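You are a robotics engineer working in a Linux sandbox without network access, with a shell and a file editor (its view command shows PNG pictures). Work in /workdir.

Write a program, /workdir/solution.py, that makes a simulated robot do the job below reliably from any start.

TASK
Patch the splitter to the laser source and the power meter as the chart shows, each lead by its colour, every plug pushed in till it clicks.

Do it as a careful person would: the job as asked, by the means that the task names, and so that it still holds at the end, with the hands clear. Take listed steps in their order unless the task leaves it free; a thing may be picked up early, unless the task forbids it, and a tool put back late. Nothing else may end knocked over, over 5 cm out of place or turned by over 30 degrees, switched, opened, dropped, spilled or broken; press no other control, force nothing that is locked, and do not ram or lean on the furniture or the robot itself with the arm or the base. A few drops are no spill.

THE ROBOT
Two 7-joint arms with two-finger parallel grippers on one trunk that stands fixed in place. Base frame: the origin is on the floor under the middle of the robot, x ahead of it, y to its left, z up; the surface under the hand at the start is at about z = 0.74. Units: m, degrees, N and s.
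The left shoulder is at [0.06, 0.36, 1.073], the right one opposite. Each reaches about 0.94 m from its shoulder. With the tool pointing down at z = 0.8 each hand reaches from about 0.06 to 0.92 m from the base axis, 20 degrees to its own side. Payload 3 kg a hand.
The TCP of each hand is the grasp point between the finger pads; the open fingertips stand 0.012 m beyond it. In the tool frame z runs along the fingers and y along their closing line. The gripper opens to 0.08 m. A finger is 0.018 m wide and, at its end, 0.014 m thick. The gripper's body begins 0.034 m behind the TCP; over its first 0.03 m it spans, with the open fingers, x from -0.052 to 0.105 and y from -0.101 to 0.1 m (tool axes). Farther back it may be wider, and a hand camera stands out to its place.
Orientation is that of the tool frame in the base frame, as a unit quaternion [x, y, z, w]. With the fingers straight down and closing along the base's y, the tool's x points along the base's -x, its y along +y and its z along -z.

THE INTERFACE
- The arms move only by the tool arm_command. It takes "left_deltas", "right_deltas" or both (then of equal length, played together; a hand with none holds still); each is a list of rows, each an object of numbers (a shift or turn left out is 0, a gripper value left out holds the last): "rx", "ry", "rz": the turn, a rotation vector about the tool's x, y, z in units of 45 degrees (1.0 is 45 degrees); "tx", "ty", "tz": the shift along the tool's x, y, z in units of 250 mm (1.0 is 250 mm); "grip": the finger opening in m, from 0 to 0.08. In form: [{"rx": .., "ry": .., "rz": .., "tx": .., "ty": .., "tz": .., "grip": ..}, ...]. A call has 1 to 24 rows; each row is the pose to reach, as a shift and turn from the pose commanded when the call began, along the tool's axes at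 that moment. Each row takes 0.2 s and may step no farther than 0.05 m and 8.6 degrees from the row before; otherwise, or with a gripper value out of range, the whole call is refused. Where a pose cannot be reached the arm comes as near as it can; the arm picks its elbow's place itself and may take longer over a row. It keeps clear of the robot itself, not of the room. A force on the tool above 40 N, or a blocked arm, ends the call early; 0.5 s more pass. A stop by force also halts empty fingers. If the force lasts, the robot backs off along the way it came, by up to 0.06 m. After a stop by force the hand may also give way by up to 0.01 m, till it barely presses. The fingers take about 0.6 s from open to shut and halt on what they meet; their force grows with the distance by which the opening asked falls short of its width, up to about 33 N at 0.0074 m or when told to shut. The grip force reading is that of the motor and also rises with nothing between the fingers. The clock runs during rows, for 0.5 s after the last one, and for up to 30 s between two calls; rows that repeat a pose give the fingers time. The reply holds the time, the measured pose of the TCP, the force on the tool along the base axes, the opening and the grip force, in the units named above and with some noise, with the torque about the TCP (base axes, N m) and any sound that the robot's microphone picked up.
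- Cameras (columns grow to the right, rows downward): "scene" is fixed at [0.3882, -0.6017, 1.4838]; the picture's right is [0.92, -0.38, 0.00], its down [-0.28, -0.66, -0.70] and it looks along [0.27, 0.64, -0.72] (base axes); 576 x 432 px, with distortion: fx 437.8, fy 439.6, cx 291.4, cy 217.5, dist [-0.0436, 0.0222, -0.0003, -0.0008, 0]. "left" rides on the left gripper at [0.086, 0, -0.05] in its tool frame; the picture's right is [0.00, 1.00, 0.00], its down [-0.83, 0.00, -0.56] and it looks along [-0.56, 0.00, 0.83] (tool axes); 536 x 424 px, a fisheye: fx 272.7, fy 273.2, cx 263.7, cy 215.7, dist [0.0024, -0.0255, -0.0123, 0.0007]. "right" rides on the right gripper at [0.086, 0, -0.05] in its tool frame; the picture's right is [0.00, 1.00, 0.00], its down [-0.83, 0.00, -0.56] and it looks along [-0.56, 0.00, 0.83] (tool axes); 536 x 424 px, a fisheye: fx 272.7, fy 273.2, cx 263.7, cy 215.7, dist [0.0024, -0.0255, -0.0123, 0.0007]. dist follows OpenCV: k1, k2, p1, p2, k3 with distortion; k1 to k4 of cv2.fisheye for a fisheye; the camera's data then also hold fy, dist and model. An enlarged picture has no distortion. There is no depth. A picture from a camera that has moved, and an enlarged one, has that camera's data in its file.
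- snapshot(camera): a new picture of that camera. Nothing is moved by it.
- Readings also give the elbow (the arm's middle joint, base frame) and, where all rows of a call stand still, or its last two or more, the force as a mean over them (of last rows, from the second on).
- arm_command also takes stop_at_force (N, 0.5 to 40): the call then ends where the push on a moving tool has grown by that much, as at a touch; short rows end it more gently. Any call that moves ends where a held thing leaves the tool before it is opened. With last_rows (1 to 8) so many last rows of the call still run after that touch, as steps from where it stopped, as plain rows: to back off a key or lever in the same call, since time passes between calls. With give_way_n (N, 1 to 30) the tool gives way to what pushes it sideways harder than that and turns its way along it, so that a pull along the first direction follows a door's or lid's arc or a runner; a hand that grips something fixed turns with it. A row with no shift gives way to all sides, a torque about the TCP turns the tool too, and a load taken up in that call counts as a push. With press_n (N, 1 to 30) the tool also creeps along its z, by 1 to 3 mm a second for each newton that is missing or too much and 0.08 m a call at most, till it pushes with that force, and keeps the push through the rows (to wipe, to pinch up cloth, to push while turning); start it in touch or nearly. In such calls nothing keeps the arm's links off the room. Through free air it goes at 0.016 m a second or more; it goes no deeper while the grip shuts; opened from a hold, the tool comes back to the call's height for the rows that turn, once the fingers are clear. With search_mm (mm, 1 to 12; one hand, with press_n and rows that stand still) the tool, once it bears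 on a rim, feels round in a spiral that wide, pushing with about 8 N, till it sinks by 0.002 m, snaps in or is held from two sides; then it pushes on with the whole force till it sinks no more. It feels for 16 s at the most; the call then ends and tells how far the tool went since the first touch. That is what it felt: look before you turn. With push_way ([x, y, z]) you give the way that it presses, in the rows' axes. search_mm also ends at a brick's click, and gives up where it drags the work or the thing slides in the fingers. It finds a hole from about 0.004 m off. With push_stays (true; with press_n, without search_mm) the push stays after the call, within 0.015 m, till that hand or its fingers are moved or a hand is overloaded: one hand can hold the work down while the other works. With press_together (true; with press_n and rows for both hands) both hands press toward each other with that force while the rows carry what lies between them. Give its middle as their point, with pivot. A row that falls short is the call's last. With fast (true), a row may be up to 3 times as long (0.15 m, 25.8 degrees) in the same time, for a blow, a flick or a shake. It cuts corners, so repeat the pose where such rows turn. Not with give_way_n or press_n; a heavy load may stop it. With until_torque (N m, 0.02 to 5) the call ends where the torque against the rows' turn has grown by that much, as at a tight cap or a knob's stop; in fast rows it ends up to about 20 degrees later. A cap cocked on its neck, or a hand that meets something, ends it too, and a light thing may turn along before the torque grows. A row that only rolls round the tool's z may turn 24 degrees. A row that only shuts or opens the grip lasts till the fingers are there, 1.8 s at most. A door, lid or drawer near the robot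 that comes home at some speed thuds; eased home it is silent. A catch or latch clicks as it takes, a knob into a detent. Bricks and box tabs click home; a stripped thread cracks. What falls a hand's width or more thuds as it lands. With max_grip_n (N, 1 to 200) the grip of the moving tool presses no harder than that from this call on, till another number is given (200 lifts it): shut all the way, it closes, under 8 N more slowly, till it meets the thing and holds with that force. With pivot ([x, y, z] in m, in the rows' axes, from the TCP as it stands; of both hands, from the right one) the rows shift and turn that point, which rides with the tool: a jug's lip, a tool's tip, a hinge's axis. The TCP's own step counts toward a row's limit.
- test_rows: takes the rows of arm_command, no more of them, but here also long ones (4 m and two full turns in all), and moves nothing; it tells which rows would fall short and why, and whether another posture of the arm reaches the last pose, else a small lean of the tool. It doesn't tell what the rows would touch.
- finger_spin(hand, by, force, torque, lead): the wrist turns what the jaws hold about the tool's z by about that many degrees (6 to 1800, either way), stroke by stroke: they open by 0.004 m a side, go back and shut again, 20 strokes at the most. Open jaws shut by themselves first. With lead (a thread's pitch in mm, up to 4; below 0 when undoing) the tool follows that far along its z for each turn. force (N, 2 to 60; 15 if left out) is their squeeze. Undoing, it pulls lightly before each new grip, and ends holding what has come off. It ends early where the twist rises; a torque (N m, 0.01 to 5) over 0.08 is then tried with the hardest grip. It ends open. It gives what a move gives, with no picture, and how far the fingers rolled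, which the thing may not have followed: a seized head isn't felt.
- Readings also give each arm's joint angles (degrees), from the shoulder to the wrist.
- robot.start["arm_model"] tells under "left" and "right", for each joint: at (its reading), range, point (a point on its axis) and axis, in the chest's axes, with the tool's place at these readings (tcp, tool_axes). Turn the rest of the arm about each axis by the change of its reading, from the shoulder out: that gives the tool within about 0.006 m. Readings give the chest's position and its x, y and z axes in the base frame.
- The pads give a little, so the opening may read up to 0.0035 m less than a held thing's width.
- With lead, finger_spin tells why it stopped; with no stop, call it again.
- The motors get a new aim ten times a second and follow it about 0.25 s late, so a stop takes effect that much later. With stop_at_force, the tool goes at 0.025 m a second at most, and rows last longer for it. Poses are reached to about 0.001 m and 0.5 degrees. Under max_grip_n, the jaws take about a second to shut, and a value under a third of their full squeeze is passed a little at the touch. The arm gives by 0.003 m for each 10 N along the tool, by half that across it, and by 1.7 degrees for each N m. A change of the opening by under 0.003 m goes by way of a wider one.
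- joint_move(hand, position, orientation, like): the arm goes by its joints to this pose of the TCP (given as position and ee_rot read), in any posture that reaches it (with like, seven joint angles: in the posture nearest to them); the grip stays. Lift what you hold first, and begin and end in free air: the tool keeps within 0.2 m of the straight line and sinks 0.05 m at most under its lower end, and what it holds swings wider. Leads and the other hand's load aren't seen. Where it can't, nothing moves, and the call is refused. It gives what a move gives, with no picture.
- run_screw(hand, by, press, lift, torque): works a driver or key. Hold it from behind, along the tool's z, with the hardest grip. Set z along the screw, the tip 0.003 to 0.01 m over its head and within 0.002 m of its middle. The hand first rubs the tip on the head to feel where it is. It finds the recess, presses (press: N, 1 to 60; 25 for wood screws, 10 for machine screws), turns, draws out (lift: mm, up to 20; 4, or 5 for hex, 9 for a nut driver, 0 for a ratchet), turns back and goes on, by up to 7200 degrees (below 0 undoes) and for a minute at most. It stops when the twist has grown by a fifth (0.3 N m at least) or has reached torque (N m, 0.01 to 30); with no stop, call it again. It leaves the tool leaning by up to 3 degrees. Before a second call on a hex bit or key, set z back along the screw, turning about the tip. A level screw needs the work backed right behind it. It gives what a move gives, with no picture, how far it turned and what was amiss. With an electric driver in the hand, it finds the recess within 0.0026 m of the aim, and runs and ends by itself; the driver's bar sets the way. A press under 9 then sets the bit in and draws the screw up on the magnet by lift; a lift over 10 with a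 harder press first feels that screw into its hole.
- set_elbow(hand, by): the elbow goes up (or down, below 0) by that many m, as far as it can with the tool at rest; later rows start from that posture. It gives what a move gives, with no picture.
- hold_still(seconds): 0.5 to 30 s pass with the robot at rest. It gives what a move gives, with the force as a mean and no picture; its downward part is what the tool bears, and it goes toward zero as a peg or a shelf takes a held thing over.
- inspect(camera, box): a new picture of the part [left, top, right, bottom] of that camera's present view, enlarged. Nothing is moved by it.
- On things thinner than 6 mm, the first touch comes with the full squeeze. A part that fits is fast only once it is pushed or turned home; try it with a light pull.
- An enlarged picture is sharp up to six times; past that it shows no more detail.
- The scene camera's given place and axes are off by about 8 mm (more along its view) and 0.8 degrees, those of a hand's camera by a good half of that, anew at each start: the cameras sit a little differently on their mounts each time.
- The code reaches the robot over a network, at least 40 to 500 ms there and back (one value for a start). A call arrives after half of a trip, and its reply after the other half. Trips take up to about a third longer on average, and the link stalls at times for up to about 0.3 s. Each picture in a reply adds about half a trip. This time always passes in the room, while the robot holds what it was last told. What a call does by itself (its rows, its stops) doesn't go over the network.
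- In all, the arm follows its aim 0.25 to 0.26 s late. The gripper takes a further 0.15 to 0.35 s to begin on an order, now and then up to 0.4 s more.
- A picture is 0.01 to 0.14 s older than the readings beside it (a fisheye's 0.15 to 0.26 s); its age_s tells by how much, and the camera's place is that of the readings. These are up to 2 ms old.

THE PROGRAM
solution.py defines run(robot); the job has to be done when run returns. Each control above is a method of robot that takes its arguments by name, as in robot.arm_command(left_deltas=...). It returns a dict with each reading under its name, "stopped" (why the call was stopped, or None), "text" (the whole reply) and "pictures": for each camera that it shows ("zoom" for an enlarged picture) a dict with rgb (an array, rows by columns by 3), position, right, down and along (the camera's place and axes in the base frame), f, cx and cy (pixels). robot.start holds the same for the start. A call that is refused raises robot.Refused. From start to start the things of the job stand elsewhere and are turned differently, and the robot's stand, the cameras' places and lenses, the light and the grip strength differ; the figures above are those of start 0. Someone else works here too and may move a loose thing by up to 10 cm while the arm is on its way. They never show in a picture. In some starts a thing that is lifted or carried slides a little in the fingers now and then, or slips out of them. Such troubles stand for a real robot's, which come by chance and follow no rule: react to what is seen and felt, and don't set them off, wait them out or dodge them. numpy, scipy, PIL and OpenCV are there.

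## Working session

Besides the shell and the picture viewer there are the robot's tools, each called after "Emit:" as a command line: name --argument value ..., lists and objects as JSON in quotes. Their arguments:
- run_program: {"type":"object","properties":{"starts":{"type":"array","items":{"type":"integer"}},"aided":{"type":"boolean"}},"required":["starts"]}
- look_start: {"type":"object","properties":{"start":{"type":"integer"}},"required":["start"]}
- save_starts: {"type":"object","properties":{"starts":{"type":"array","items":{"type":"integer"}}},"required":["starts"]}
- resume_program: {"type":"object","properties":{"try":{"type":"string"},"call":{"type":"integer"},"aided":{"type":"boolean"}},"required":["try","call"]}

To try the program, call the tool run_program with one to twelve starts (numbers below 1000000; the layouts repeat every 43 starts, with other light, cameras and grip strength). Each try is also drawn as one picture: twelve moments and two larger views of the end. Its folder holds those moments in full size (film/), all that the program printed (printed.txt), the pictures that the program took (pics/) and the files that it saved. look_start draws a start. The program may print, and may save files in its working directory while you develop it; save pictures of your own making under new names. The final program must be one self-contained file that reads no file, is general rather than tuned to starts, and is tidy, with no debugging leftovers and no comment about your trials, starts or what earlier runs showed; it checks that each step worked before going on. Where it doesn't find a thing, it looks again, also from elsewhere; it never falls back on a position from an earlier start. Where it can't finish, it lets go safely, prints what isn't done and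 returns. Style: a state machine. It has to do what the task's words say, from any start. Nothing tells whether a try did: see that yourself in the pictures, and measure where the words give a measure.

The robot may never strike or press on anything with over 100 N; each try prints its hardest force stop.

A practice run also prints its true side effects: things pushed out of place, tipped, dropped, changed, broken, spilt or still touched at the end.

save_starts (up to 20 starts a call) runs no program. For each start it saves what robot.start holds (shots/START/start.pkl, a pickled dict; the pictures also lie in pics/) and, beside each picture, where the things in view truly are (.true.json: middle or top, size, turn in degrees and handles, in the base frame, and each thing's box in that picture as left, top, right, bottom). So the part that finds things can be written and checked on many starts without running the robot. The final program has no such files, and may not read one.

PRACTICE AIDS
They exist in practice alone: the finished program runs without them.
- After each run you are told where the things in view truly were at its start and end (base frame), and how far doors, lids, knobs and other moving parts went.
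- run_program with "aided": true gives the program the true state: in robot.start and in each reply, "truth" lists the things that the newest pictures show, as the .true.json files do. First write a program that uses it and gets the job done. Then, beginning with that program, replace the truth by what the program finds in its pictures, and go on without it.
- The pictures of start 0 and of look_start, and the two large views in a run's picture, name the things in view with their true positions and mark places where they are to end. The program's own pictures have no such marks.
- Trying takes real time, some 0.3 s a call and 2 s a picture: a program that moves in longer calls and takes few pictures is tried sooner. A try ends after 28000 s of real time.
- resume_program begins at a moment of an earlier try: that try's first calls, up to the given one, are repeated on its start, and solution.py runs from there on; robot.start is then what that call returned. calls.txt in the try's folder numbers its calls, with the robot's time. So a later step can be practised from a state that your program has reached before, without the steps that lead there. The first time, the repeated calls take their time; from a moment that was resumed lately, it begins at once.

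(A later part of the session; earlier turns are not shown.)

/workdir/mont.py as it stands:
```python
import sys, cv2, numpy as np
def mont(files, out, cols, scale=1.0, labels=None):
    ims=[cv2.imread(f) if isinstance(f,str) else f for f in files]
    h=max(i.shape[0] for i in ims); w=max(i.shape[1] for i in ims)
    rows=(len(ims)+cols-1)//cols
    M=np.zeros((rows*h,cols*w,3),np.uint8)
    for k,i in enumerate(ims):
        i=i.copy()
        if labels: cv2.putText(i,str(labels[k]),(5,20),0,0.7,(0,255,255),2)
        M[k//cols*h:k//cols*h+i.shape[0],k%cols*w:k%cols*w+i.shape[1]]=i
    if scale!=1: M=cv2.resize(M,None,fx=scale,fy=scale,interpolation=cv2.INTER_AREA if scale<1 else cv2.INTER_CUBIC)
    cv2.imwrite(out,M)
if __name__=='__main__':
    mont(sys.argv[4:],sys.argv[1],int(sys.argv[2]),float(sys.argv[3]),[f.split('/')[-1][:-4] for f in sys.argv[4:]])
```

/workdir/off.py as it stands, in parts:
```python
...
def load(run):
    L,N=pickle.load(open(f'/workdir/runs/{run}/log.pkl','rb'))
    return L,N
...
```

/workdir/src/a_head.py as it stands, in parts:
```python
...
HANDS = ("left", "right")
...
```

```bash
cd /workdir && cat src/g_grips.py; cat dev.py resume.py rep.py off.py e8.py
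```

```text
# --------------------------------------------------------------------------- grips

@dataclass
class Grip:
    """A way to take hold of a lead, with the TCP over a point that lies along from the plug's middle."""
    along: float
    point: np.ndarray
    yaw: float
    tilt: float
    opening: float
    fit_to_insert: bool
    cost: float

    def pose(self, bench, back=0.0):
        """The tool's pose with the fingertips on the bench, or drawn back from there."""
        axes, lean = tool_axes(self.yaw, self.tilt), np.radians(self.tilt)
        height = bench + (12 * np.cos(lean) + 9 * np.sin(lean)) * MM
        return np.array([*self.point[:2], height]) - back * axes[:, 2], axes


def hand_points(pose, opening):
    """Points on the outside of the gripper: its body, the block in front, the camera, the fingers."""
    half = opening / 2 / MM
    points = np.vstack([lattice([-20, 0, 20], np.linspace(-101, 101, 21), [-36, -60, -90]),
                        lattice([-52, -28], [-16, 0, 16], [-47, -65, -85]),
                        lattice([60, 80, 102], [-22, 0, 22], [-48, -75]),
                        lattice([-9, 9], [-half - 14, half + 14], [10, -10]),
                        lattice([-9, 9], [-half - 32, half + 32], [-25])])
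    return pose[0] + points * MM @ pose[1].T


def pushing_pose(box, label, back):
    """About where the tool stands with a plug home in this socket, or so far short of that."""
    return box.socket(label) + frame(box.yaw) @ [-22 * MM - back, 0, GRIP_DROP], tool_axes(box.yaw, TILT)


def overlap(box, label, other):
    """By how much another box stands in the hand's way at this socket, if the push moves it a little."""
    backs = np.arange(-5, 40) * MM
    clear = [not other.encloses(hand_points(pushing_pose(box, label, back), 0.009), MM) for back in backs]
    return backs[np.argmax(clear) if any(clear) else -1] - backs[0]


def places_to_hold(plug):
    """Places on a plug and on its cable: (along, point, the lead's yaw there, cost)."""
    places = [(along * MM, plug.at(along * MM), plug.yaw, cost)
              for along, cost in ((-3, 0.0), (1, 0.2), (-7, 0.3), (10, 3.0), (18, 3.5), (-15, 3.5), (-22, 4.0))]
    for count, (point, yaw) in enumerate(trace_cable(plug, 0.11)[1:], 2):
        places.append((BOOT_END - count * 10 * MM, point, yaw, 6.0 + 0.05 * count))
    return places


def plan_grips(plug, boxes, bench):
    """The grips that keep the hand off the boxes, best first; things under the fingers cost most."""
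    grips = []
    for along, point, lead_yaw, place_cost in places_to_hold(plug):
        for skew, reverse, tilt in itertools.product((0, -10, 10, -20, 20), (0, 180), (TILT, 0.0)):
            yaw = wrap(lead_yaw + skew + reverse)
            direct = place_cost < 1 and tilt == TILT and not reverse
            if not HAND_YAWS[0] <= yaw <= HAND_YAWS[1] or (along < BOOT_END and tilt):
                continue
            opening = (18 + 0.35 * abs(skew)) * MM
            cost = (place_cost if direct else max(place_cost, 2.8)) + 0.03 * abs(skew) + 0.3 * bool(reverse)
            grip = Grip(along, point, yaw, tilt, opening, direct, cost + 0.004 * abs(yaw))
            outside = np.vstack([hand_points(grip.pose(bench, back), opening) for back in (0, 0.025, 0.05)])
            if any(box.encloses(outside, 5 * MM) for box in boxes):
                continue
            reach = np.arange(7.5, opening / 2 / MM + 16, 1.5)
            under = point + lattice(np.arange(-9, 13, 1.5), [*-reach, *reach], [0]) * MM @ frame(yaw).T
            crowded = clutter(plug.view, under).mean()
            grip.cost += 4 * ramp(crowded, 0.005, 0.05) + 15 * crowded
            grips.append(grip)
    return sorted(grips, key=lambda grip: grip.cost)


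def cover_ahead(plug, along):
    """How far to draw the plug back to get it out from under what lies on it ahead of the fingers."""
    stations = np.arange(max(along + 8 * MM, BOOT_END), TIP + 6 * MM, MM)
    points = np.array([plug.at(station) for station in stations])
    own = plug.view.sample(plug.view.paint[plug.colour], points) * (stations > GRIP_END + 3 * MM)
    covered = clutter(plug.view, points, ("front", plug.colour)) + own > 0.7
    return TIP - stations[covered].min() + 12 * MM if covered.sum() > 1 else 0.0


def free_places(plug, views, boxes, anchor, goal_y):
    """Places on the bench to lay the plug, best first: bare, in its lead's reach, toward the goal."""
    nearest = min(box.front(0.03)[:, 0].min() for box in boxes)
    places = lattice(nearest - np.arange(0.10, 0.23, 0.015), np.arange(-0.42, 0.42, 0.015), [plug.centre[2]])
    patch = lattice(np.arange(-35, 40, 4), np.arange(-36, 37, 4), [0]) * MM
    crowded = np.max([clutter(view, places[:, None] + patch, (plug.colour,)) for view in views], axis=0)
    cost = (60 * crowded.mean(1) + 5 * np.linalg.norm(places - plug.centre, axis=1)
            + 8 * np.abs(places[:, 1] - goal_y))
    if anchor is not None:
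        cost += 200 * np.maximum(np.linalg.norm(places - anchor, axis=1) - 0.3, 0)
    return places[np.argsort(cost)]


# ---- development wrapper (not part of the final file)
import pickle as _pk, time as _tm, traceback as _tb
class _Log:
    def __init__(s,robot):
        s._r=robot; s.Refused=robot.Refused; s.log=[]; s.n=0; s.start=robot.start; s.log.append(('start',{},s.pack(robot.start))); s.truth=robot.start.get('truth'); s.t=0; s.notes=[]
    def pack(s,r):
        r2=dict(r); r2['pictures']={}
        for c,p in r.get('pictures',{}).items():
            q=dict(p); q['rgb']=cv2.imencode('.png',np.ascontiguousarray(p['rgb']))[1].tobytes(); r2['pictures'][c]=q
        return r2
    def __getattr__(s,name):
        f=getattr(s._r,name)
        def call(**k):
            r=f(**k); s.log.append((name,k,s.pack(r))); s.t=r.get('time_s',s.t)
            if r.get('truth'): s.truth=r['truth']
            return r
        return call
def _note(kind,**k): _L.notes.append(dict(kind=kind,call=len(_L.log)-1,t=_L.t,**k))
def _pl(p): return dict(colour=p.colour,centre=p.centre,yaw=float(p.yaw),pitch=float(p.pitch),score=float(p.score))
def _wrap(name,after):
    f=getattr(Job,name)
    def g(s,*a,**k):
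        if name.upper() in State.__members__:
            _note('state',name=name,boxes={n:(b.middle,b.yaw,dict(b.plugged)) for n,b in s.boxes.items()},cams={h:(a.camera.error,a.camera.socket_z) for h,a in s.rig.arms.items()})
            if len(_L.log)>_LIMIT: print('limit'); return State.DONE
        try: r=f(s,*a,**k)
        except Trouble as e: _note('trouble',name=name,text=str(e)); raise
        if after: after(s,r)
        return r
    setattr(Job,name,g)
def _task(s,r):
    t=s.task
    if t: _note('task',plug=_pl(t.plug),label=t.label,hand=t.hand,inserter=t.inserter,grip=t.grip,gap=s.rig.arms[t.hand].gap,next=r.name) if t.grip is None else _note('task',plug=_pl(t.plug),label=t.label,hand=t.hand,inserter=t.inserter,grip=dict(vars(t.grip)),gap=s.rig.arms[t.hand].gap,next=r.name)
def _held(s,p):
    t=s.task; a=s.rig.arms[t.hand]; F=a.measured_axes@tool_axes(0,TILT).T
    _note('held',plug=_pl(p),rel=(p.centre-a.measured_position)@F,miss=(p.at(TIP)-t.box.socket(t.label))@frame(t.box.yaw),dyaw=p.yaw-t.box.yaw,tilt=np.degrees(np.arccos(-a.measured_axes[2,2])))
_A={'pick':_task,'measure_held':_held,'survey':lambda s,r:_note('plugs',plugs=[_pl(p) for p in s.plugs]),
    'push':lambda s,r:_note('push',next=r.name,label=s.task.label,depth=s.depth(),force=s.rig.arms[s.task.hand].force),'make_room':lambda s,r:_note('room',next=r.name,nudged=dict(s.nudged)),'confirm':lambda s,r:_note('confirm',left=r)}
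for _n in {x.name.lower() for x in State if x.name!='DONE'}|set(_A): _wrap(_n,_A.get(_n))
_run=run; _LIMIT=750
def run(robot):
    global _L
    _L=_Log(robot); t=_tm.time(); c=_tm.process_time()
    try: _run(_L)
    except BaseException: print(_tb.format_exc()[-700:])
    finally:
        _pk.dump((_L.log,_L.notes),open('log.pkl','wb')); print(f'real {_tm.time()-t:.0f} cpu {_tm.process_time()-c:.0f} calls {len(_L.log)-1}')


def _resume(robot,run,call):
    import types
    L,N=_pk.load(open(f'/workdir/runs/{run}/log.pkl','rb'))
    st=dict(L[0][2]); st['pictures']={c:{**p,'rgb':cv2.imdecode(np.frombuffer(p['rgb'],np.uint8),1)} for c,p in st['pictures'].items()}
    robot.start=st; job=Job(robot); rig=job.rig
    r=[x[2] for x in L[:call+1] if 'left_position' in x[2]][-1]; rig.take(r); rig.clicks=0
    for a in rig.arms.values(): a.position,a.axes=a.pose()
    N=[n for n in N if n['call']<=call]; s=[n for n in N if n['kind']=='state'][-1]
    for n,(m,y,p) in s['boxes'].items(): b=job.boxes[n]; b.middle,b.yaw,b.plugged=m,y,dict(p)
    for h,(e,z) in s['cams'].items(): rig.arms[h].camera.error,rig.arms[h].camera.socket_z=e,z
    job.chart={'4':'red','D':'red','2':'orange','B':'orange','OUT':'yellow','IN':'yellow','3':'green','C':'green','1':'blue','A':'blue'}
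    P=lambda d:Plug(d['colour'],d['centre'],d['yaw'],d['pitch'])
    if s['name'] in('carry','align','push'):
        t=[n for n in N if n['kind']=='task'][-1]; job.task=Task(P(t['plug']),job.box_of(t['label']),t['label'],Grip(**t['grip']),t['hand'],t['inserter'])
        h=[n for n in N if n['kind']=='held'][-1]; r=[x[2] for x in L[:h['call']+1] if 'left_position' in x[2]][-1]
        job.held=P(h['plug']),(np.array(r[t['hand']+'_position']),Rotation.from_quat(r[t['hand']+'_ee_rot']).as_matrix())
    return job,State[s['name'].upper()]
"""rep.py run [v]: compact account of a run"""
from off import *
def r1(x,k=1000,n=1): return ','.join(f'{v*k:.{n}f}' for v in np.ravel(x))
def account(run,verbose=False):
    L,N=load(run); line=''
    for n in N:
        k=n['kind']
        if k=='plugs': line+=f"\n[{n['call']}] {len(n['plugs'])}p "
        if k=='task':
            p,g=n['plug'],n['grip']; line+=f"{p['colour']}({r1(p['centre'][:2],n=0)},{p['yaw']:.0f})->{n['label']} {n['hand'][0]}{n['inserter'][0]} s{g['along']*1000:.0f} y{g['yaw']:.0f} t{g['tilt']:.0f} c{g['cost']:.1f} gap{n['gap']*1000:.1f} @{n['call']} {n['next'][:3]} "
        if k=='held':
            last=n
            if verbose: line+=f"\n     @{n['call']} rel {r1(n['rel'])} miss {r1(n['miss'])} dy {n['dyaw']:.1f} p {n['plug']['pitch']:.1f} tilt {n['tilt']:.0f} sc {n['plug']['score']:.2f} "
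        if k=='push': line+=f"| aim {r1(last['miss'])} {n['next'][:3]}@{n['call']} d{n['depth']*1000:.0f} F{r1(n['force'],1,0)} "
        if k=='room' and n['next']=='SURVEY': line+=f"room@{n['call']} { {a:round(b*1000) for a,b in n['nudged'].items()} } "
        if k=='trouble': line+=f"!!{n['name']}@{n['call']}: {n['text']} "
        if k=='confirm' and n['left']: line+=f"unconfirmed{n['left']} "
    print(run,line)
if __name__=='__main__':
    for run in sys.argv[1:]:
        if run!='v': account(run,'v' in sys.argv)
import glob, pickle, time, types, sys
for _f in sorted(glob.glob('/workdir/src/*.py')): exec(compile(open(_f).read(),_f,'exec'))
from mont import mont
np.set_printoptions(suppress=True,linewidth=200)
def load(run):
    L,N=pickle.load(open(f'/workdir/runs/{run}/log.pkl','rb'))
    return L,N
def pic(p):
    q=dict(p); q['rgb']=cv2.imdecode(np.frombuffer(p['rgb'],np.uint8),1); return q
def cams(L): return {h:Camera(pic(L[0][2]['pictures'][h])) for h in HANDS}
def views(L,C=None):
    C=C or cams(L); out=[]
    for i,(n,k,r) in enumerate(L):
        if n=='inspect':
            v=View(pic(r['pictures']['zoom']),C[k['camera']]); v.hand=k['camera']; v.call=i; v.truth=r.get('truth'); out.append(v)
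    return out
def bgr(v): return np.clip(v.rgb if hasattr(v,'rgb') else v,0,255).astype(np.uint8)[...,::-1].copy()


def _run(robot):
    job,state=_resume(robot,'012_start4',284); rig=job.rig; h=job.task.hand; arm=rig.arms[h]; box=job.task.box; F=frame(box.yaw); S=box.socket(job.task.label)
    held=job.measure_held(); v0=held.view; base=arm.position.copy(); axes=arm.axes.copy(); m0=(held.at(TIP)-S)@F; base=base-F@m0
    def where():
        v=rig.look(h,job.held_plug().centre+lattice([-0.033,0.032],[-0.012,0.012],[-0.009,0.009])); p=held.carried((v0.position,v0.axes),(v.position,v.axes))
        return (p.at(TIP)-S)@F*1000
    for dy,dz in [(0,0),(0,0.6),(0,1.2),(0,1.8),(0,2.4),(0,-0.6),(0,-1.2),(0,0.6),(0.6,0.6),(1.2,0.6),(1.8,0.6),(-0.6,0.6),(-1.2,0.6),(-1.8,0.6),(0,0.6)]:
        o=np.array([0,dy,dz])*MM; at=lambda x:(base+F@(o+[x*MM,0,0]),axes)
        back=(arm.position-F[:,0]*0.010,axes)
        arm.arrived=lambda pose,stopped,a=arm: setattr(a,'position',a.measured_position if stopped else pose[0])
        rig.move({h:[back,at(-14),at(-3)]},step=0.004); a=where()
        st=rig.move({h:[at(4.5)]},step=0.001,stop_at_force=2.5); f=arm.force@F; b=where()
        print(dy,dz,a.round(1),b.round(1),int(st),f.round(1))
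```

```bash
cd /workdir && cat src/h_job.py
```

```text
# --------------------------------------------------------------------------- the job

class State(Enum):
    FIND_BOXES = auto()
    CALIBRATE = auto()
    READ_CHART = auto()
    SURVEY = auto()
    CHOOSE = auto()
    MAKE_ROOM = auto()
    PICK = auto()
    LAY_DOWN = auto()
    CARRY = auto()
    ALIGN = auto()
    PUSH = auto()
    RELEASE = auto()
    CHECK = auto()
    RECOVER = auto()
    PARK = auto()
    DONE = auto()


@dataclass
class Task:
    """One plug on its way to one socket. If another hand must insert it, it is handed on via the bench."""
    plug: Plug
    box: Box
    label: str
    grip: Grip
    hand: str
    inserter: str
    misses: int = 0


class Job:
    """The state machine: each state is a method that gives the next state, or raises Trouble."""

    def __init__(self, robot):
        self.rig = Rig(robot)
        self.boxes = make_boxes()
        self.labels, self.chart = {}, {}
        self.views, self.plugs = [], []
        self.task = None
        self.held = None  # the plug between the fingers, and the tool's pose when it was there
        self.tries, self.nudged = Counter(), Counter()
        self.stalls = 0
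        self.unconfirmed = []

    def run(self):
        state = State.FIND_BOXES
        while state is not State.DONE:
            try:
                state = getattr(self, state.name.lower())()
            except (Trouble, self.rig.robot.Refused) as trouble:
                print(f"{state.name}: {trouble}")
                self.stalls += 1
                state = State.DONE if state is State.PARK else State.RECOVER
        self.report()

    # ----------------------------------------------------------------------- helpers

    def bench(self, hand):
        return self.rig.arms[hand].camera.socket_z - SOCKET_HEIGHT

    def box_of(self, label):
        return next(box for box in self.boxes.values() if label in box.offsets)

    def open_labels(self):
        return [label for box in self.boxes.values() for label in box.empty()]

    def rest_pose(self, hand):
        return np.array([0.55, 0.42 * SIDE[hand], 0.99]), tool_axes(0, 0)

    def raise_hands(self):
        """Bring the fingertips over the tops of the boxes."""
        low = {hand: [(arm.position - arm.axes[:, 2] * (0.88 - arm.position[2]), arm.axes)]
               for hand, arm in self.rig.arms.items() if arm.position[2] < 0.865}
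        if low:
            self.rig.move(low, step=0.02)

    def locate_boxes(self, views):
        """Bring the boxes' poses up to date, each from the nearest view that shows it."""
        sockets = {id(view): find_sockets(view, view.camera.socket_z) for view in views}
        for box in self.boxes.values():
            for view in sorted(views, key=lambda view: np.linalg.norm(view.project(box.middle) - view.size / 2)):
                if box.locate(view, sockets[id(view)]):
                    break

    def measure_box(self, hand, box):
        """Refine a box's pose from close by; give the view, or None if no empty socket showed in it."""
        self.rig.move({hand: [self.rig.view_pose(hand, box.middle, 0.23, 32, 0, tool_axes(0, TILT))]})
        view = self.rig.look(hand, box.front(0.05))
        fits = box.measure(view, view.camera.socket_z, (35 if len(box.offsets) == 1 else 18) * MM)
        box.adjust(fits)
        return view if fits else None

    def held_plug(self):
        plug, pose = self.held
        return plug.carried(pose, self.rig.arms[self.task.hand].pose())

    def measure_held(self):
        """Look at the plug between the fingers; it may have slid in them."""
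        arm, guess = self.rig.arms[self.task.hand], self.held_plug()
        if arm.gap < 4 * MM:
            raise Trouble("the plug has left the fingers")
        span = guess.centre + lattice([-0.033, 0.032], [-0.012, 0.012], [-0.009, 0.009]) @ guess.axes().T
        plug = fit_held_plug(self.rig.look(arm.name, span), guess)
        if plug is None:
            raise Trouble(f"no {guess.colour} plug is seen between the fingers")
        self.held = plug, arm.pose()
        return plug

    def check_hold(self):
        """The plug must lie level enough, and deep enough in the fingers, to be pushed home."""
        plug, (position, axes) = self.measure_held(), self.rig.arms[self.task.hand].pose()
        tilt = np.degrees(np.arcsin(axes[:, 2] @ plug.axes()[:, 0]))
        if not 14 < tilt < 29 or (position - plug.centre) @ plug.axes()[:, 2] > 13.5 * MM:
            raise Trouble(f"the {plug.colour} plug lies badly in the fingers")

    def pose_at_socket(self, back, left=0.0, up=0.0):
        """The tool's pose for the plug's tip to stand so far from the socket's mouth, pointing at it."""
        box, pose = self.task.box, self.rig.arms[self.task.hand].pose()
        tip = box.socket(self.task.label) + frame(box.yaw) @ [-back, left, up]
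        return self.held_plug().tool_pose_for(pose, tip, box.yaw, 0.0)

    # ----------------------------------------------------------------------- getting ready

    def find_boxes(self):
        """Sweep along the back of the bench till all three fronts are found."""
        self.boxes, self.labels = make_boxes(), {}
        back = 0.04 * (self.stalls % 3)
        self.rig.move({hand: [(np.array([0.56 - back, y, 0.98 + back]), tool_axes(0, TILT))]
                       for hand, y in zip(HANDS, (0.14, -0.22))})
        z = BENCH_Z + SOCKET_HEIGHT
        for hand, y in (("left", 0.02), ("right", -0.24), ("left", 0.24), ("right", -0.08), ("right", -0.4)):
            missing = [box for box in self.boxes.values() if box.middle is None]
            if missing:
                view = self.rig.look(hand, lattice([0.72, 0.84], [y - 0.2, y + 0.2], [z]))
                sockets = find_sockets(view, z)
                for box in missing:
                    box.locate(view, sockets)
        if any(box.middle is None for box in self.boxes.values()):
            raise Trouble("not all three instruments are seen")
        return State.CALIBRATE

    def calibrate(self):
        """Each hand looks at a row of sockets from six poses, which shows how its camera is mounted."""
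        own = {"left": self.boxes["splitter"], "right": self.boxes["meter"]}
        views = {hand: [] for hand in HANDS}
        for distance, elevation, bearing, *lean in (
                (0.21, 45, 0, 0, 0, 0), (0.21, 38, -20, -40, 10, 0), (0.22, 38, 0, 0, 10, 22),
                (0.21, 38, 20, 40, 10, 0), (0.25, 26, 0, 0, 30, -22), (0.22, 28, 0, 0, 20, 0)):
            self.rig.move({hand: [self.rig.view_pose(hand, box.middle + [0, 0.03 * SIDE[hand], 0], distance,
                                                     elevation, bearing, tool_axes(*lean))]
                           for hand, box in own.items()})
            for hand, box in own.items():
                views[hand].append(self.rig.look(hand, box.front(0.04)))
        for hand, box in own.items():
            if fit_mount(self.rig.arms[hand].camera, views[hand], box) > 0.35 * MM:
                raise Trouble(f"the {hand} camera's views of the {box.name} don't agree")
            self.labels.update({label: socket_label(views[hand][-1], box, label) for label in box.offsets})
        return State.READ_CHART

    def read_chart(self):
        """The left hand takes a close look at the source while the right one reads the chart."""
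        source, y = self.boxes["source"], self.boxes["splitter"].middle[1] - 0.04
        back = 0.04 * (self.stalls % 3)
        self.rig.move({"left": [(np.array([0.68, source.middle[1], 0.9]), tool_axes(0, TILT))],
                       "right": [(np.array([0.58 - back, y - 0.08, 0.98]), tool_axes(0, 55))]})
        view = self.measure_box("left", source)
        if view is None:
            raise Trouble("the source's socket is not seen")
        self.labels.update({label: socket_label(view, source, label) for label in source.offsets})
        view = self.rig.look("right", lattice([WALL_X], [y - 0.27 - back, y + 0.27 + back], [0.85, 1.15]))
        self.chart = all(self.labels.values()) and read_chart(view, self.labels)
        if not self.chart:
            raise Trouble("the chart can't be read")
        self.stalls = 0
        return State.SURVEY

    # ----------------------------------------------------------------------- one plug

    def survey(self):
        """Look the bench over from above; after a stall, from farther back or farther out."""
        if not self.open_labels():
            return State.CHECK
        back, out = ((0.0, 0.0), (0.1, 0.0), (0.0, 0.12), (-0.08, -0.04))[self.stalls % 4]
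        self.raise_hands()
        middles = {hand: SIDE[hand] * (0.22 + out) - 0.04 for hand in HANDS}
        self.rig.move({hand: [(np.array([0.586 - back, y, 0.99]), tool_axes(0, 0))] for hand, y in middles.items()},
                      grip=dict.fromkeys(HANDS, 0.018))
        self.views = [
            self.rig.look(hand, lattice([0.47 - back, 0.83], y + way * np.array([-0.04, 0.27]), [BENCH_Z]))
            for hand, y in middles.items() for way in (-1, 1)]
        self.locate_boxes(self.views)
        plugs = [plug for view in self.views
                 for plug in find_plugs(view, view.camera.socket_z - SOCKET_HEIGHT + 6 * MM)
                 if not self.is_plugged_in(plug)]
        self.plugs = distinct(plugs)
        return State.CHOOSE

    def is_plugged_in(self, plug):
        """Whether this sighting is of a plug in a socket, or of a blue part of a box."""
        raised = plug.view.at_height(plug.view.project(plug.at(NOSE_END)), plug.view.camera.socket_z + PLUG_TOP)
        return any(np.linalg.norm((raised - box.socket(label))[:2]) < 15 * MM or box.encloses(plug.centre[None], 0)
                   for box in self.boxes.values() for label in box.offsets)

    def order_cost(self, plug, label):
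        """Finish a lead once begun, go from the middle outward, and don't cross a lead's two ends."""
        ends = [end for end, colour in self.chart.items() if colour == plug.colour and end != label]
        y, goal = plug.centre[1], self.box_of(label).socket(label)[1]
        cost = 4 * abs(y + 0.1) + 0.8 * self.tries[label]
        if ends[0] not in self.open_labels():
            return cost - 2.5
        for other in self.plugs:
            if other.colour == plug.colour and other is not plug:
                way = np.sign(y - other.centre[1])
                cost += 4 * (way * (goal - self.box_of(ends[0]).socket(ends[0])[1]) < 0)
                cost += 2 * (way * (goal - other.centre[1]) < 0.04) + 2 * abs(goal - y)
        return cost

    def choose(self):
        """Take the cheapest pair of plug and socket, and a hand that reaches them."""
        labels = [label for label in self.open_labels() if self.tries[label] < TRIES_PER_SOCKET]
        if not labels:
            return State.CHECK
        options = []
        for plug in self.plugs:
            wanted = [label for label in labels if self.chart[label] == plug.colour]
            grips = plan_grips(plug, self.boxes.values(), BENCH_Z) if wanted else []
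            options += [(grips[0].cost + self.order_cost(plug, label), plug, label, grips)
                        for label in wanted if grips]
        for _, plug, label, grips in sorted(options, key=lambda option: option[0]):
            box = self.box_of(label)
            near_first = sorted(HANDS, key=lambda hand: -SIDE[hand] * (box.socket(label) + plug.centre)[1])
            inserters = [hand for hand in near_first if self.reaches_socket(hand, box, label)]
            for hand in sorted(near_first, key=lambda hand: hand not in inserters) if inserters else ():
                grip = self.reachable_grip(hand, grips)
                if grip:
                    self.task = Task(plug, box, label, grip, hand, hand if hand in inserters else inserters[0])
                    return State.MAKE_ROOM
        raise Trouble("no plug for the empty sockets is seen where a hand can take it")

    def reaches_socket(self, hand, box, label):
        """Whether the hand can push a plug home here, even if the box gives way a little."""
        return self.rig.reaches(hand, [pushing_pose(box, label, back) for back in (0.08, 0.03, -0.015)])

    def reachable_grip(self, hand, grips):
        tested = []
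        for grip in grips:
            if len(tested) < 4 and all(abs(grip.yaw - yaw) > 15 for yaw in tested):
                tested.append(grip.yaw)
                if self.rig.reaches(hand, [grip.pose(BENCH_Z, back) for back in (0.12, -0.005)]):
                    return grip
        return None

    def make_room(self):
        """The hand is wide: ease back the corner of a neighbouring box that stands out into its way."""
        task, rig = self.task, self.rig
        for other in self.boxes.values():
            distance = min(overlap(task.box, task.label, other), 0.03 - self.nudged[other.name])
            if other is task.box or distance < 3 * MM:
                continue
            hand, idle = HANDS if other.middle[1] > task.box.middle[1] else HANDS[::-1]
            ahead, left = heading(other.yaw)
            spot = other.middle - SIDE[hand] * left * (other.width / 2 - 17 * MM) + 16 * MM * UP
            axes = tool_axes(other.yaw, 28)
            rig.move({hand: [(spot - 0.04 * ahead + 0.08 * UP, axes)], idle: [self.rest_pose(idle)]}, grip={hand: 0.003})
            rig.go(hand, (spot - 0.03 * ahead, axes), step=0.01, stop_at_force=6)
            if rig.shift(hand, 0.03 * ahead, step=0.002, stop_at_force=3):
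                rig.shift(hand, (distance + 5 * MM) * ahead, step=0.002, stop_at_force=20)
            self.nudged[other.name] += distance + 3 * MM
            other.middle = other.middle + ahead * distance / 2
            other.yaw += SIDE[hand] * np.degrees(distance / other.width)
            rig.shift(hand, -0.03 * ahead, step=0.015)
            self.raise_hands()
            self.measure_box(hand, other)
            return State.SURVEY
        return State.PICK

    def pick(self):
        """Look at the plug from close by, go down round it till the fingertips touch, and shut them."""
        task, rig = self.task, self.rig
        hand, arm, bench = task.hand, rig.arms[task.hand], self.bench(task.hand)
        idle = next(other for other in HANDS if other != hand)
        self.tries[task.label] += 1
        rig.move({hand: [rig.view_pose(hand, task.plug.centre, 0.21, 90 - TILT, task.grip.yaw,
                                       tool_axes(task.grip.yaw, -10))], idle: [self.rest_pose(idle)]})
        rear = min(task.grip.along, BOOT_END) - 0.04
        view = rig.look(hand, task.plug.centre + lattice([rear, 0.05], [-0.055, 0.055], [0]) @ task.plug.axes().T)
        plugs = [plug for plug in find_plugs(view, bench + PLUG_HEIGHT)
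                 if plug.colour == task.plug.colour and np.linalg.norm(plug.centre - task.plug.centre) < 0.025]
        if not plugs:
            raise Trouble(f"the {task.plug.colour} plug is no longer where it was")
        task.plug = plug = min(plugs, key=lambda plug: np.linalg.norm(plug.centre - task.plug.centre))
        task.grip = grip = self.reachable_grip(hand, plan_grips(plug, self.boxes.values(), bench))
        if grip is None:
            raise Trouble(f"the {plug.colour} plug can't be taken where it lies")
        rig.move({hand: [grip.pose(bench, 0.115)]}, step=0.02, grip={hand: grip.opening})
        rig.go(hand, grip.pose(bench, 0.016), step=0.01, stop_at_force=8)
        lag = arm.position - arm.measured_position
        position, axes = grip.pose(bench, -0.005)
        rig.move({hand: [(position + lag, axes)]}, step=0.002, stop_at_force=3)
        rig.shift(hand, 0.7 * MM * UP)
        rig.set_fingers(hand, 0.0)
        if arm.gap < (1 * MM if grip.along < BOOT_END else 3 * MM):
            raise Trouble(f"the fingers missed the {plug.colour} lead")
        yaw = plug.yaw + wrap(2 * (grip.yaw - plug.yaw)) / 2
        centre = arm.measured_position - heading(yaw)[0] * grip.along
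        centre[2] = bench + PLUG_TOP
        self.held = Plug(plug.colour, centre, yaw), arm.pose()
        if grip.along < BOOT_END:
            return State.LAY_DOWN
        rig.go(hand, (arm.measured_position + 3 * MM * UP - heading(yaw)[0] * cover_ahead(plug, grip.along),
                      arm.measured_axes), step=0.01)
        square = 7.4 * MM < arm.gap < 9.4 * MM
        return State.CARRY if grip.fit_to_insert and square and hand == task.inserter else State.LAY_DOWN

    def lay_down(self):
        """Put the plug where it can be taken well; a lead held by its cable is drawn away from the boxes."""
        task, rig = self.task, self.rig
        hand, arm, bench = task.hand, rig.arms[task.hand], self.bench(task.hand)
        if task.grip.along < BOOT_END:
            away = -heading(task.plug.yaw)[0] - [1.0, 0.0, 0.0]
            away *= 0.08 / max(np.linalg.norm(away), 1.0)
            rig.shift(hand, away + 2 * MM * UP, step=0.01, stop_at_force=6)
        else:
            plug, (position, axes) = self.held_plug(), arm.pose()
            grip_yaw = np.degrees(np.arctan2(-axes[0, 1], axes[1, 1]))
            turn = np.clip(np.clip(wrap(plug.yaw), -15, 15) - wrap(plug.yaw), *(np.array(HAND_YAWS) - grip_yaw))
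            anchors = [box.socket(label) for box in self.boxes.values()
                       for label, colour in box.plugged.items() if colour == plug.colour]
            goal_y = plug.centre[1] if hand == task.inserter else 0.02 * SIDE[task.inserter]
            places = free_places(plug, self.views, self.boxes.values(), anchors[0] if anchors else None, goal_y)
            for place in places[:200:10]:
                grip = replace(task.grip, yaw=grip_yaw + turn, point=place + heading(plug.yaw + turn)[0] * task.grip.along)
                if rig.reaches(hand, [grip.pose(bench)]) and rig.reaches(task.inserter, [grip.pose(bench)]):
                    break
            else:
                raise Trouble("no place to lay the plug is in reach")
            low, low_axes = grip.pose(bench)
            high = bench + 0.1
            rig.go(hand, (np.array([*position[:2], high]), axes), (np.array([*low[:2], high]), low_axes), step=0.02)
            rig.go(hand, (low + 0.018 * UP, low_axes), step=0.01, stop_at_force=8)
            rig.shift(hand, -0.02 * UP, step=0.002, stop_at_force=3)
            rig.shift(hand, 0.7 * MM * UP)
        self.let_go()
        return State.SURVEY

    def let_go(self):
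        self.rig.set_fingers(self.task.hand, 0.018)
        self.held = None
        self.raise_hands()

    def carry(self):
        """Bring the plug in front of its socket, high enough to see the row of sockets under it."""
        task, rig = self.task, self.rig
        arm = rig.arms[task.hand]
        goal = self.pose_at_socket(0.06, up=0.052)
        rig.go(task.hand, (np.array([*arm.measured_position[:2], goal[0][2]]), arm.measured_axes), step=0.015)
        self.check_hold()
        goal = self.pose_at_socket(0.06, up=0.052)
        start = arm.measured_position
        line = start + np.linspace(0, 1, 12)[:, None] * (goal[0] - start)
        bow = 0.0
        while any(box.encloses(line - [bow, 0, 0] - 0.015 * UP, 0.035) for box in self.boxes.values()):
            bow += 0.01
        turned = [(start - [bow, 0, 0], arm.measured_axes), (goal[0] - [bow, 0, 0], goal[1])] if bow else []
        rig.go(task.hand, *turned, goal, step=0.02)
        for margin in (0.05, 0.15):
            view = rig.look(task.hand, task.box.front(margin))
            if task.box.locate(view, find_sockets(view, view.camera.socket_z)):
                task.box.adjust(task.box.measure(view, view.camera.socket_z, 12 * MM))
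                return State.ALIGN
        raise Trouble(f"the {task.box.name} is not seen where it was")

    def sight_socket(self):
        """Measure the socket from close by, past the plug's cable on one side or the other."""
        task, box = self.task, self.task.box
        for left in (0.02, -0.02, 0.0):
            self.rig.go(task.hand, self.pose_at_socket(0.018, left * SIDE[task.hand], 0.036), step=0.015)
            span = box.socket(task.label) + lattice([0], [-0.035, 0.035], [-0.015, 0.015]) @ frame(box.yaw).T
            view = self.rig.look(task.hand, span)
            socket = box.measure(view, view.camera.socket_z, 12 * MM).get(task.label)
            if socket:
                if len(box.empty()) == 1 or abs(socket.yaw - box.yaw) > 2:
                    box.yaw = socket.yaw
                box.middle = box.middle + socket.centre - box.socket(task.label)
                return
        raise Trouble(f"socket {task.label} is not seen")

    def align(self):
        """Close in on the socket's mouth, correcting by sight after every step."""
        task, box = self.task, self.task.box
        self.sight_socket()
        self.check_hold()
        aim = MM * np.array(((0, 0), (0, 0), (0, -1), (0, 1), (1, 0), (-1, 0))[task.misses])
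        self.rig.go(task.hand, self.pose_at_socket(0.012, *aim), step=0.01, stop_at_force=6)
        for back in (5, 4, 3.5, 3, 3, 3):
            miss = (self.measure_held().at(TIP) - box.socket(task.label)) @ frame(box.yaw)
            if miss[0] > -6.5 * MM and np.abs(miss[1:] - aim).max() < 0.6 * MM:
                break
            self.rig.go(task.hand, self.pose_at_socket(back * MM, *aim), step=0.004)
        return State.PUSH

    def depth(self):
        box = self.task.box
        return (self.held_plug().at(TIP) - box.socket(self.task.label)) @ heading(box.yaw)[0]

    def push(self):
        """Feel the nose into the mouth, then push on in short steps till the latch clicks."""
        task, rig = self.task, self.rig
        arm, ahead, clicks = rig.arms[task.hand], heading(task.box.yaw)[0], rig.clicks
        rig.shift(task.hand, ahead * (6 * MM - self.depth()), step=0.001, stop_at_force=5)
        if self.depth() > 2.5 * MM:
            while rig.clicks == clicks and self.depth() < 0.04 and -arm.force @ ahead < 20 and arm.gap > 4 * MM:
                rig.shift(task.hand, ahead * 2 * MM)
        if rig.clicks > clicks:
            return State.RELEASE
        depth = self.depth()
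        print(f"PUSH: no click at socket {task.label}, {depth / MM:.0f} mm past its mouth")
        rig.shift(task.hand, -ahead * (depth + 0.018), step=0.004, stop_at_force=15)
        task.misses += 1
        if task.misses > 5:
            raise Trouble(f"the plug doesn't go into socket {task.label}")
        return State.ALIGN if depth < 5 * MM else State.CARRY

    def release(self):
        """Let go, and see that the plug stays home."""
        task, box = self.task, self.task.box
        box.middle = box.middle + heading(box.yaw)[0] * (self.depth() - (TIP - NOSE_END))
        self.let_go()
        box.plugged[task.label] = task.plug.colour
        self.stalls = 0
        self.confirm(task.hand, box, [task.label])
        return State.SURVEY

    def confirm(self, hand, box, labels):
        """Look at plugged sockets, again from the sides if need be; give those that are not seen right."""
        for bearing in (0, 20, -20):
            target = np.mean([box.socket(label) for label in labels], axis=0)
            self.rig.move({hand: [self.rig.view_pose(hand, target, 0.22, 42, box.yaw + bearing, tool_axes(box.yaw, 5))]})
            span = [box.socket(label) + lattice([-0.035, 0.01], [-0.035, 0.035], [0]) for label in labels]
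            view = self.rig.look(hand, np.vstack(span))
            labels = [label for label in labels if not is_seated(view, box, label, box.plugged[label])]
            if not labels:
                break
        else:
            sockets = find_sockets(view, view.camera.socket_z)
            for label in replace(box, plugged={}).match(sockets, 12 * MM):
                if label in labels:
                    print(f"socket {label} is empty again")
                    del box.plugged[label]
        return [label for label in labels if label in box.plugged]

    # ----------------------------------------------------------------------- ending

    def check(self):
        """Go over every plugged socket once more."""
        self.raise_hands()
        before, self.unconfirmed = len(self.open_labels()), []
        for box in self.boxes.values():
            hand, idle = HANDS if box.middle[1] > -0.04 else HANDS[::-1]
            if box.plugged:
                self.rig.move({idle: [self.rest_pose(idle)]})
                self.unconfirmed += self.confirm(hand, box, list(box.plugged))
        return State.SURVEY if len(self.open_labels()) > before else State.PARK

    def recover(self):
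        """Put down what is held, get clear, and begin again from a look at the bench."""
        if self.held and self.rig.arms[self.task.hand].gap > 3 * MM and self.stalls < 9:
            return State.LAY_DOWN
        if self.task:
            self.let_go()
        if self.stalls >= 9:
            return State.PARK
        return State.SURVEY if self.chart else State.FIND_BOXES

    def park(self):
        self.raise_hands()
        self.rig.move({hand: [self.rest_pose(hand)] for hand in HANDS})
        return State.DONE

    def report(self):
        if self.open_labels():
            print("Not done: no plug in socket", ", ".join(self.open_labels()))
        if self.unconfirmed:
            print("Clicked, but not seen to be home: socket", ", ".join(self.unconfirmed))
        if not self.open_labels() and not self.unconfirmed:
            print("All five leads are patched; every plug clicked and is seen to be home.")


def run(robot):
    Job(robot).run()
```

```bash
cd /workdir && python rep.py 014_start4 014_start1; ls runs runs/014_start1 runs/014_start1/film; cat runs/014_start1/printed.txt
```

```text
014_start4 
[39] 10p red(707,-129,8)->D rr s-3 y8 t20 c0.0 gap8.1 @52 CAR | aim -5.7,-0.3,0.4 REL@72 d11 F-7,-2,-1 
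[83] 11p room@95 {'meter': 11} 
[101] 12p room@113 {'meter': 23} 
[119] 11p room@131 {'meter': 30} 
[137] 10p red(700,-76,52)->4 rr s-3 y52 t20 c0.2 gap8.0 @150 CAR | aim -4.8,0.4,-0.1 ALI@168 d-18 F0,0,0 | aim -4.0,-0.2,0.2 REL@183 d10 F-8,-1,0 
[194] 10p orange(697,1,-25)->B rr s-3 y-25 t20 c0.1 gap8.4 @209 CAR | aim -5.8,0.1,0.4 REL@230 d12 F-6,1,1 
[241] 7p orange(721,45,56)->2 ll s-7 y36 t20 c2.1 gap8.0 @254 CAR | aim -3.7,0.1,0.1 REL@287 d10 F-7,1,2 
[298] 7p blue(702,-200,7)->1 rr s-3 y7 t20 c0.0 gap8.1 @311 CAR | aim -4.7,-0.3,0.5 REL@333 d14 F-7,-2,-1 
[344] 5p room@356 {'meter': 30, 'source': 14} 
[362] 5p room@374 {'meter': 30, 'source': 23} 
[380] 5p room@392 {'meter': 30, 'source': 31} 
[398] 5p yellow(736,216,8)->IN ll s-3 y8 t20 c0.0 gap7.9 @411 CAR | aim -5.1,0.6,0.4 ALI@429 d-19 F-1,-1,0 | aim -5.5,0.3,-0.6 ALI@441 d-18 F-1,0,0 | aim -5.3,-0.1,-1.0 ALI@453 d-18 F-1,-0,-0 | aim -5.0,-0.1,1.4 REL@468 d10 F-7,2,1 
[479] 5p yellow(715,258,25)->OUT ll s-3 y25 t20 c0.1 gap7.9 @492 CAR | aim -3.6,-0.0,-0.5 REL@515 d9 F-7,-1,1 
[526] 4p green(722,-357,-33)->3 rr s-7 y-23 t20 c0.7 gap7.7 @539 CAR !!carry@546: the splitter is not seen where it was 
[560] 4p green(670,148,27)->3 ll s-3 y27 t20 c0.1 gap7.9 @573 CAR !!carry@580: the splitter is not seen where it was 
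[594] 3p !!pick@606: the fingers missed the blue lead 
[614] 4p green(656,151,28)->3 ll s-3 y28 t20 c0.1 gap8.2 @627 CAR !!carry@634: the splitter is not seen where it was 
[648] 4p green(563,46,-0)->3 rr s-3 y-0 t20 c0.0 gap8.2 @661 CAR !!carry@668: the splitter is not seen where it was 
[682] 3p green(663,-198,-38)->C rr s-3 y-38 t20 c0.2 gap8.5 @695 CAR | aim -4.2,-0.3,0.5 REL@719 d8 F-6,-4,2 
[730] 3p green(656,-238,-27)->3 rr s-68 y-15 t0 c6.3 gap2.2 @742 LAY 
[751] 2p 
014_start1 
[39] 10p blue(635,-207,11)->A rr s-3 y11 t20 c0.0 gap8.4 @52 CAR | aim -5.6,-0.2,-0.1 REL@73 d12 F-6,1,-1 
[84] 10p room@96 {'source': 12} 
[102] 10p red(704,-140,9)->D rr s-3 y9 t20 c0.0 gap8.1 @115 CAR | aim -4.2,-0.0,-0.6 REL@136 d12 F-7,-0,0 
[147] 9p room@159 {'source': 23} 
[165] 9p room@177 {'source': 32} 
[183] 8p yellow(628,187,3)->IN ll s-3 y3 t20 c0.0 gap8.6 @196 CAR | aim -4.4,-0.3,0.4 ALI@217 d-18 F0,1,-1 | aim -5.2,0.3,0.2 ALI@229 d-17 F0,-0,-0 | aim -3.0,-0.2,-1.3 ALI@247 d-17 F1,-1,0 | aim -4.3,-0.5,1.1 REL@265 d8 F-7,1,-0 
[276] 8p red(697,-88,38)->4 rr s-3 y38 t20 c0.2 gap8.3 @289 CAR | aim -4.2,0.3,0.4 REL@313 d10 F-8,-0,1 
[324] 8p blue(640,-142,17)->1 ll s-7 y27 t20 c0.8 gap8.2 @340 CAR !!measure_held@343: no blue plug is seen between the fingers !!carry@343: no blue plug is seen between the fingers 
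[357] 6p blue(661,-190,6)->1 rr s-3 y6 t20 c0.0 gap8.1 @370 CAR | aim -16.1,-14.4,23.7 ALI@401 d-18 F-0,1,0 | aim -16.9,-14.6,22.2 ALI@426 d-17 F-0,-1,-0 | aim -16.6,-14.0,20.1 ALI@451 d-18 F1,0,0 | aim -16.6,-13.0,20.8 ALI@476 d-18 F0,0,-0 | aim -15.9,-13.2,19.7 ALI@501 d-17 F-0,0,-0 !!push@526: the plug doesn't go into socket 1 
[540] 8p yellow(631,245,44)->OUT ll s-3 y44 t20 c0.2 gap8.7 @553 CAR | aim -3.2,0.3,0.0 ALI@583 d-18 F-0,1,0 | aim -5.2,-0.2,0.2 REL@598 d9 F-7,0,0 
[609] 6p green(704,-392,8)->3 rr s-3 y8 t20 c0.0 gap8.6 @622 CAR | aim -4.3,-0.4,-0.2 REL@645 d10 F-7,-2,-0 
[656] 7p !!pick@668: the fingers missed the green lead 
[676] 4p green(700,-377,-68)->C rr s-7 y-48 t20 c1.7 gap8.4 @689 CAR | aim -4.2,0.5,0.5 REL@710 d13 F-7,-2,0 
[721] 4p !!pick@736: the fingers missed the blue lead 
[744] 3p orange(658,56,10)->2 ll s-3 y10 t20 c0.0 gap8.5 @757 CAR 
runs:
002_start1
004_start0
005_start0
006_start0
007_start0
008_start0
009_start1
009_start10
009_start15
009_start21
009_start26
009_start29
009_start3
009_start37
009_start39
009_start4
009_start5
009_start8
010_start4
011_start4
012_start4
013_start4
014_start1
014_start4

runs/014_start1:
calls.txt
film
film.png
log.pkl
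pics
printed.txt
solution.py

runs/014_start1/film:
00_0s.png
01_57s.png
02_83s.png
03_122s.png
04_179s.png
05_226s.png
06_316s.png
07_394s.png
08_541s.png
09_743s.png
10_826s.png
11_926s.png
PUSH: no click at socket IN, 0 mm past its mouth
PUSH: no click at socket IN, -0 mm past its mouth
PUSH: no click at socket IN, -2 mm past its mouth
CARRY: no blue plug is seen between the fingers
PUSH: no click at socket 1, -14 mm past its mouth
PUSH: no click at socket 1, -15 mm past its mouth
PUSH: no click at socket 1, -14 mm past its mouth
PUSH: no click at socket 1, -14 mm past its mouth
PUSH: no click at socket 1, -14 mm past its mouth
PUSH: no click at socket 1, -14 mm past its mouth
PUSH: the plug doesn't go into socket 1
PUSH: no click at socket OUT, -0 mm past its mouth
PICK: the fingers missed the green lead
PICK: the fingers missed the blue lead
limit
Not done: no plug in socket 1, 2, B
real 1583 cpu 109 calls 757
```

```bash
cd /workdir && cat > q1.py <<'E'
from off import *
def calls(run,a,b,text=False):
    L,N=load(run)
    for i in range(a,b):
        n,k,r=L[i]
        if n in('hold_still',): continue
        s=f'{i} {n[:8]} '
        for h in HANDS:
            if h+'_deltas' in k or k.get('hand')==h:
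                if h+'_position' in r: s+=f"{h[0]} n{len(k.get(h+'_deltas',[]))} {np.round(np.array(r[h+'_position'])*1000,1)} F{r[h+'_contact_force']} g{r[h+'_finger_gap']*1000:.1f} "
        s+=str({a:b for a,b in k.items() if 'deltas' not in a} or '')+' '+str(r.get('stopped') or '')+' '+str(r.get('heard') or '')
        print(s)
        if text and n=='arm_command': print('    ',r['text'][:300].split('\n')[0])
if __name__=='__main__': calls(sys.argv[1],int(sys.argv[2]),int(sys.argv[3]),len(sys.argv)>4)
E
python q1.py 014_start1 370 404 t; python - <<'E'
from off import *
for run in ('014_start1','014_start4'):
    L,N=load(run)
    for i,(n,k,r) in enumerate(L):
        if r.get('stopped') and 'stop_at_force' not in k: print(run,i,r['stopped'])
L,N=load('014_start1')
print(L[386][2]['text'])
E
```

```text
370 arm_comm r n2 [ 658.1 -189.9  758. ] F[0.2, -0.2, -0.4] g8.1   
     time_s: 488.9
371 arm_comm r n7 [ 658.3 -189.5  846.3] F[-0.4, -0.3, 0.5] g8.1   
     time_s: 490.9
373 inspect {'camera': 'right', 'box': [223, 247, 313, 343]}  
374 arm_comm r n13 [704.7  27.2 845.7] F[0.3, -0.1, -0.8] g8.1   
     time_s: 495.8
376 inspect {'camera': 'right', 'box': [69, 239, 404, 311]}  
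377 arm_comm r n5 [743.3   5.9 829.8] F[0.2, 0.3, -1.1] g8.1   
     time_s: 499.6
379 inspect {'camera': 'right', 'box': [238, 236, 356, 308]}  
380 inspect {'camera': 'right', 'box': [221, 247, 311, 343]}  
381 arm_comm r n6 [744.9   9.8 820.4] F[0.0, -0.7, 0.2] g8.1 {'stop_at_force': 6}  
     time_s: 502.9
383 inspect {'camera': 'right', 'box': [217, 248, 307, 343]}  
384 arm_comm r n10 [745.   10.7 820.2] F[0.3, 0.3, -0.4] g8.1   
     time_s: 505.2
386 inspect {'camera': 'right', 'box': [220, 248, 310, 343]}  
387 arm_comm r n10 [745.   10.7 819.2] F[0.4, -1.4, 0.4] g8.1   
     time_s: 507.6
389 inspect {'camera': 'right', 'box': [220, 248, 310, 343]}  
390 arm_comm r n9 [745.   10.7 819.2] F[-1.0, -0.2, -0.2] g8.1   
     time_s: 509.9
392 inspect {'camera': 'right', 'box': [219, 247, 309, 342]}  
393 arm_comm r n9 [745.   10.6 818.2] F[0.7, -0.2, 0.1] g8.1   
     time_s: 512.3
395 inspect {'camera': 'right', 'box': [219, 247, 309, 342]}  
396 arm_comm r n9 [745.   10.6 818.2] F[-0.2, -0.6, -0.6] g8.1   
     time_s: 514.7
398 inspect {'camera': 'right', 'box': [219, 247, 309, 342]}  
399 arm_comm r n9 [745.   10.6 818.2] F[-0.1, 0.1, -0.3] g8.1   
     time_s: 517.1
400 arm_comm r n24 [746.7   8.9 818.4] F[-0.7, 1.0, 0.1] g8.1 {'stop_at_force': 5}  
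     time_s: 518.8
401 arm_comm r n2 [743.1   9.7 817.9] F[-0.1, 0.8, 0.0] g8.1 {'stop_at_force': 15}  
     time_s: 519.8
402 arm_comm r n2 [742.3   4.8 830.5] F[0.0, 0.5, 0.0] g8.1   
     time_s: 520.9
5.04 times; it has an f, cx and cy of its own
```

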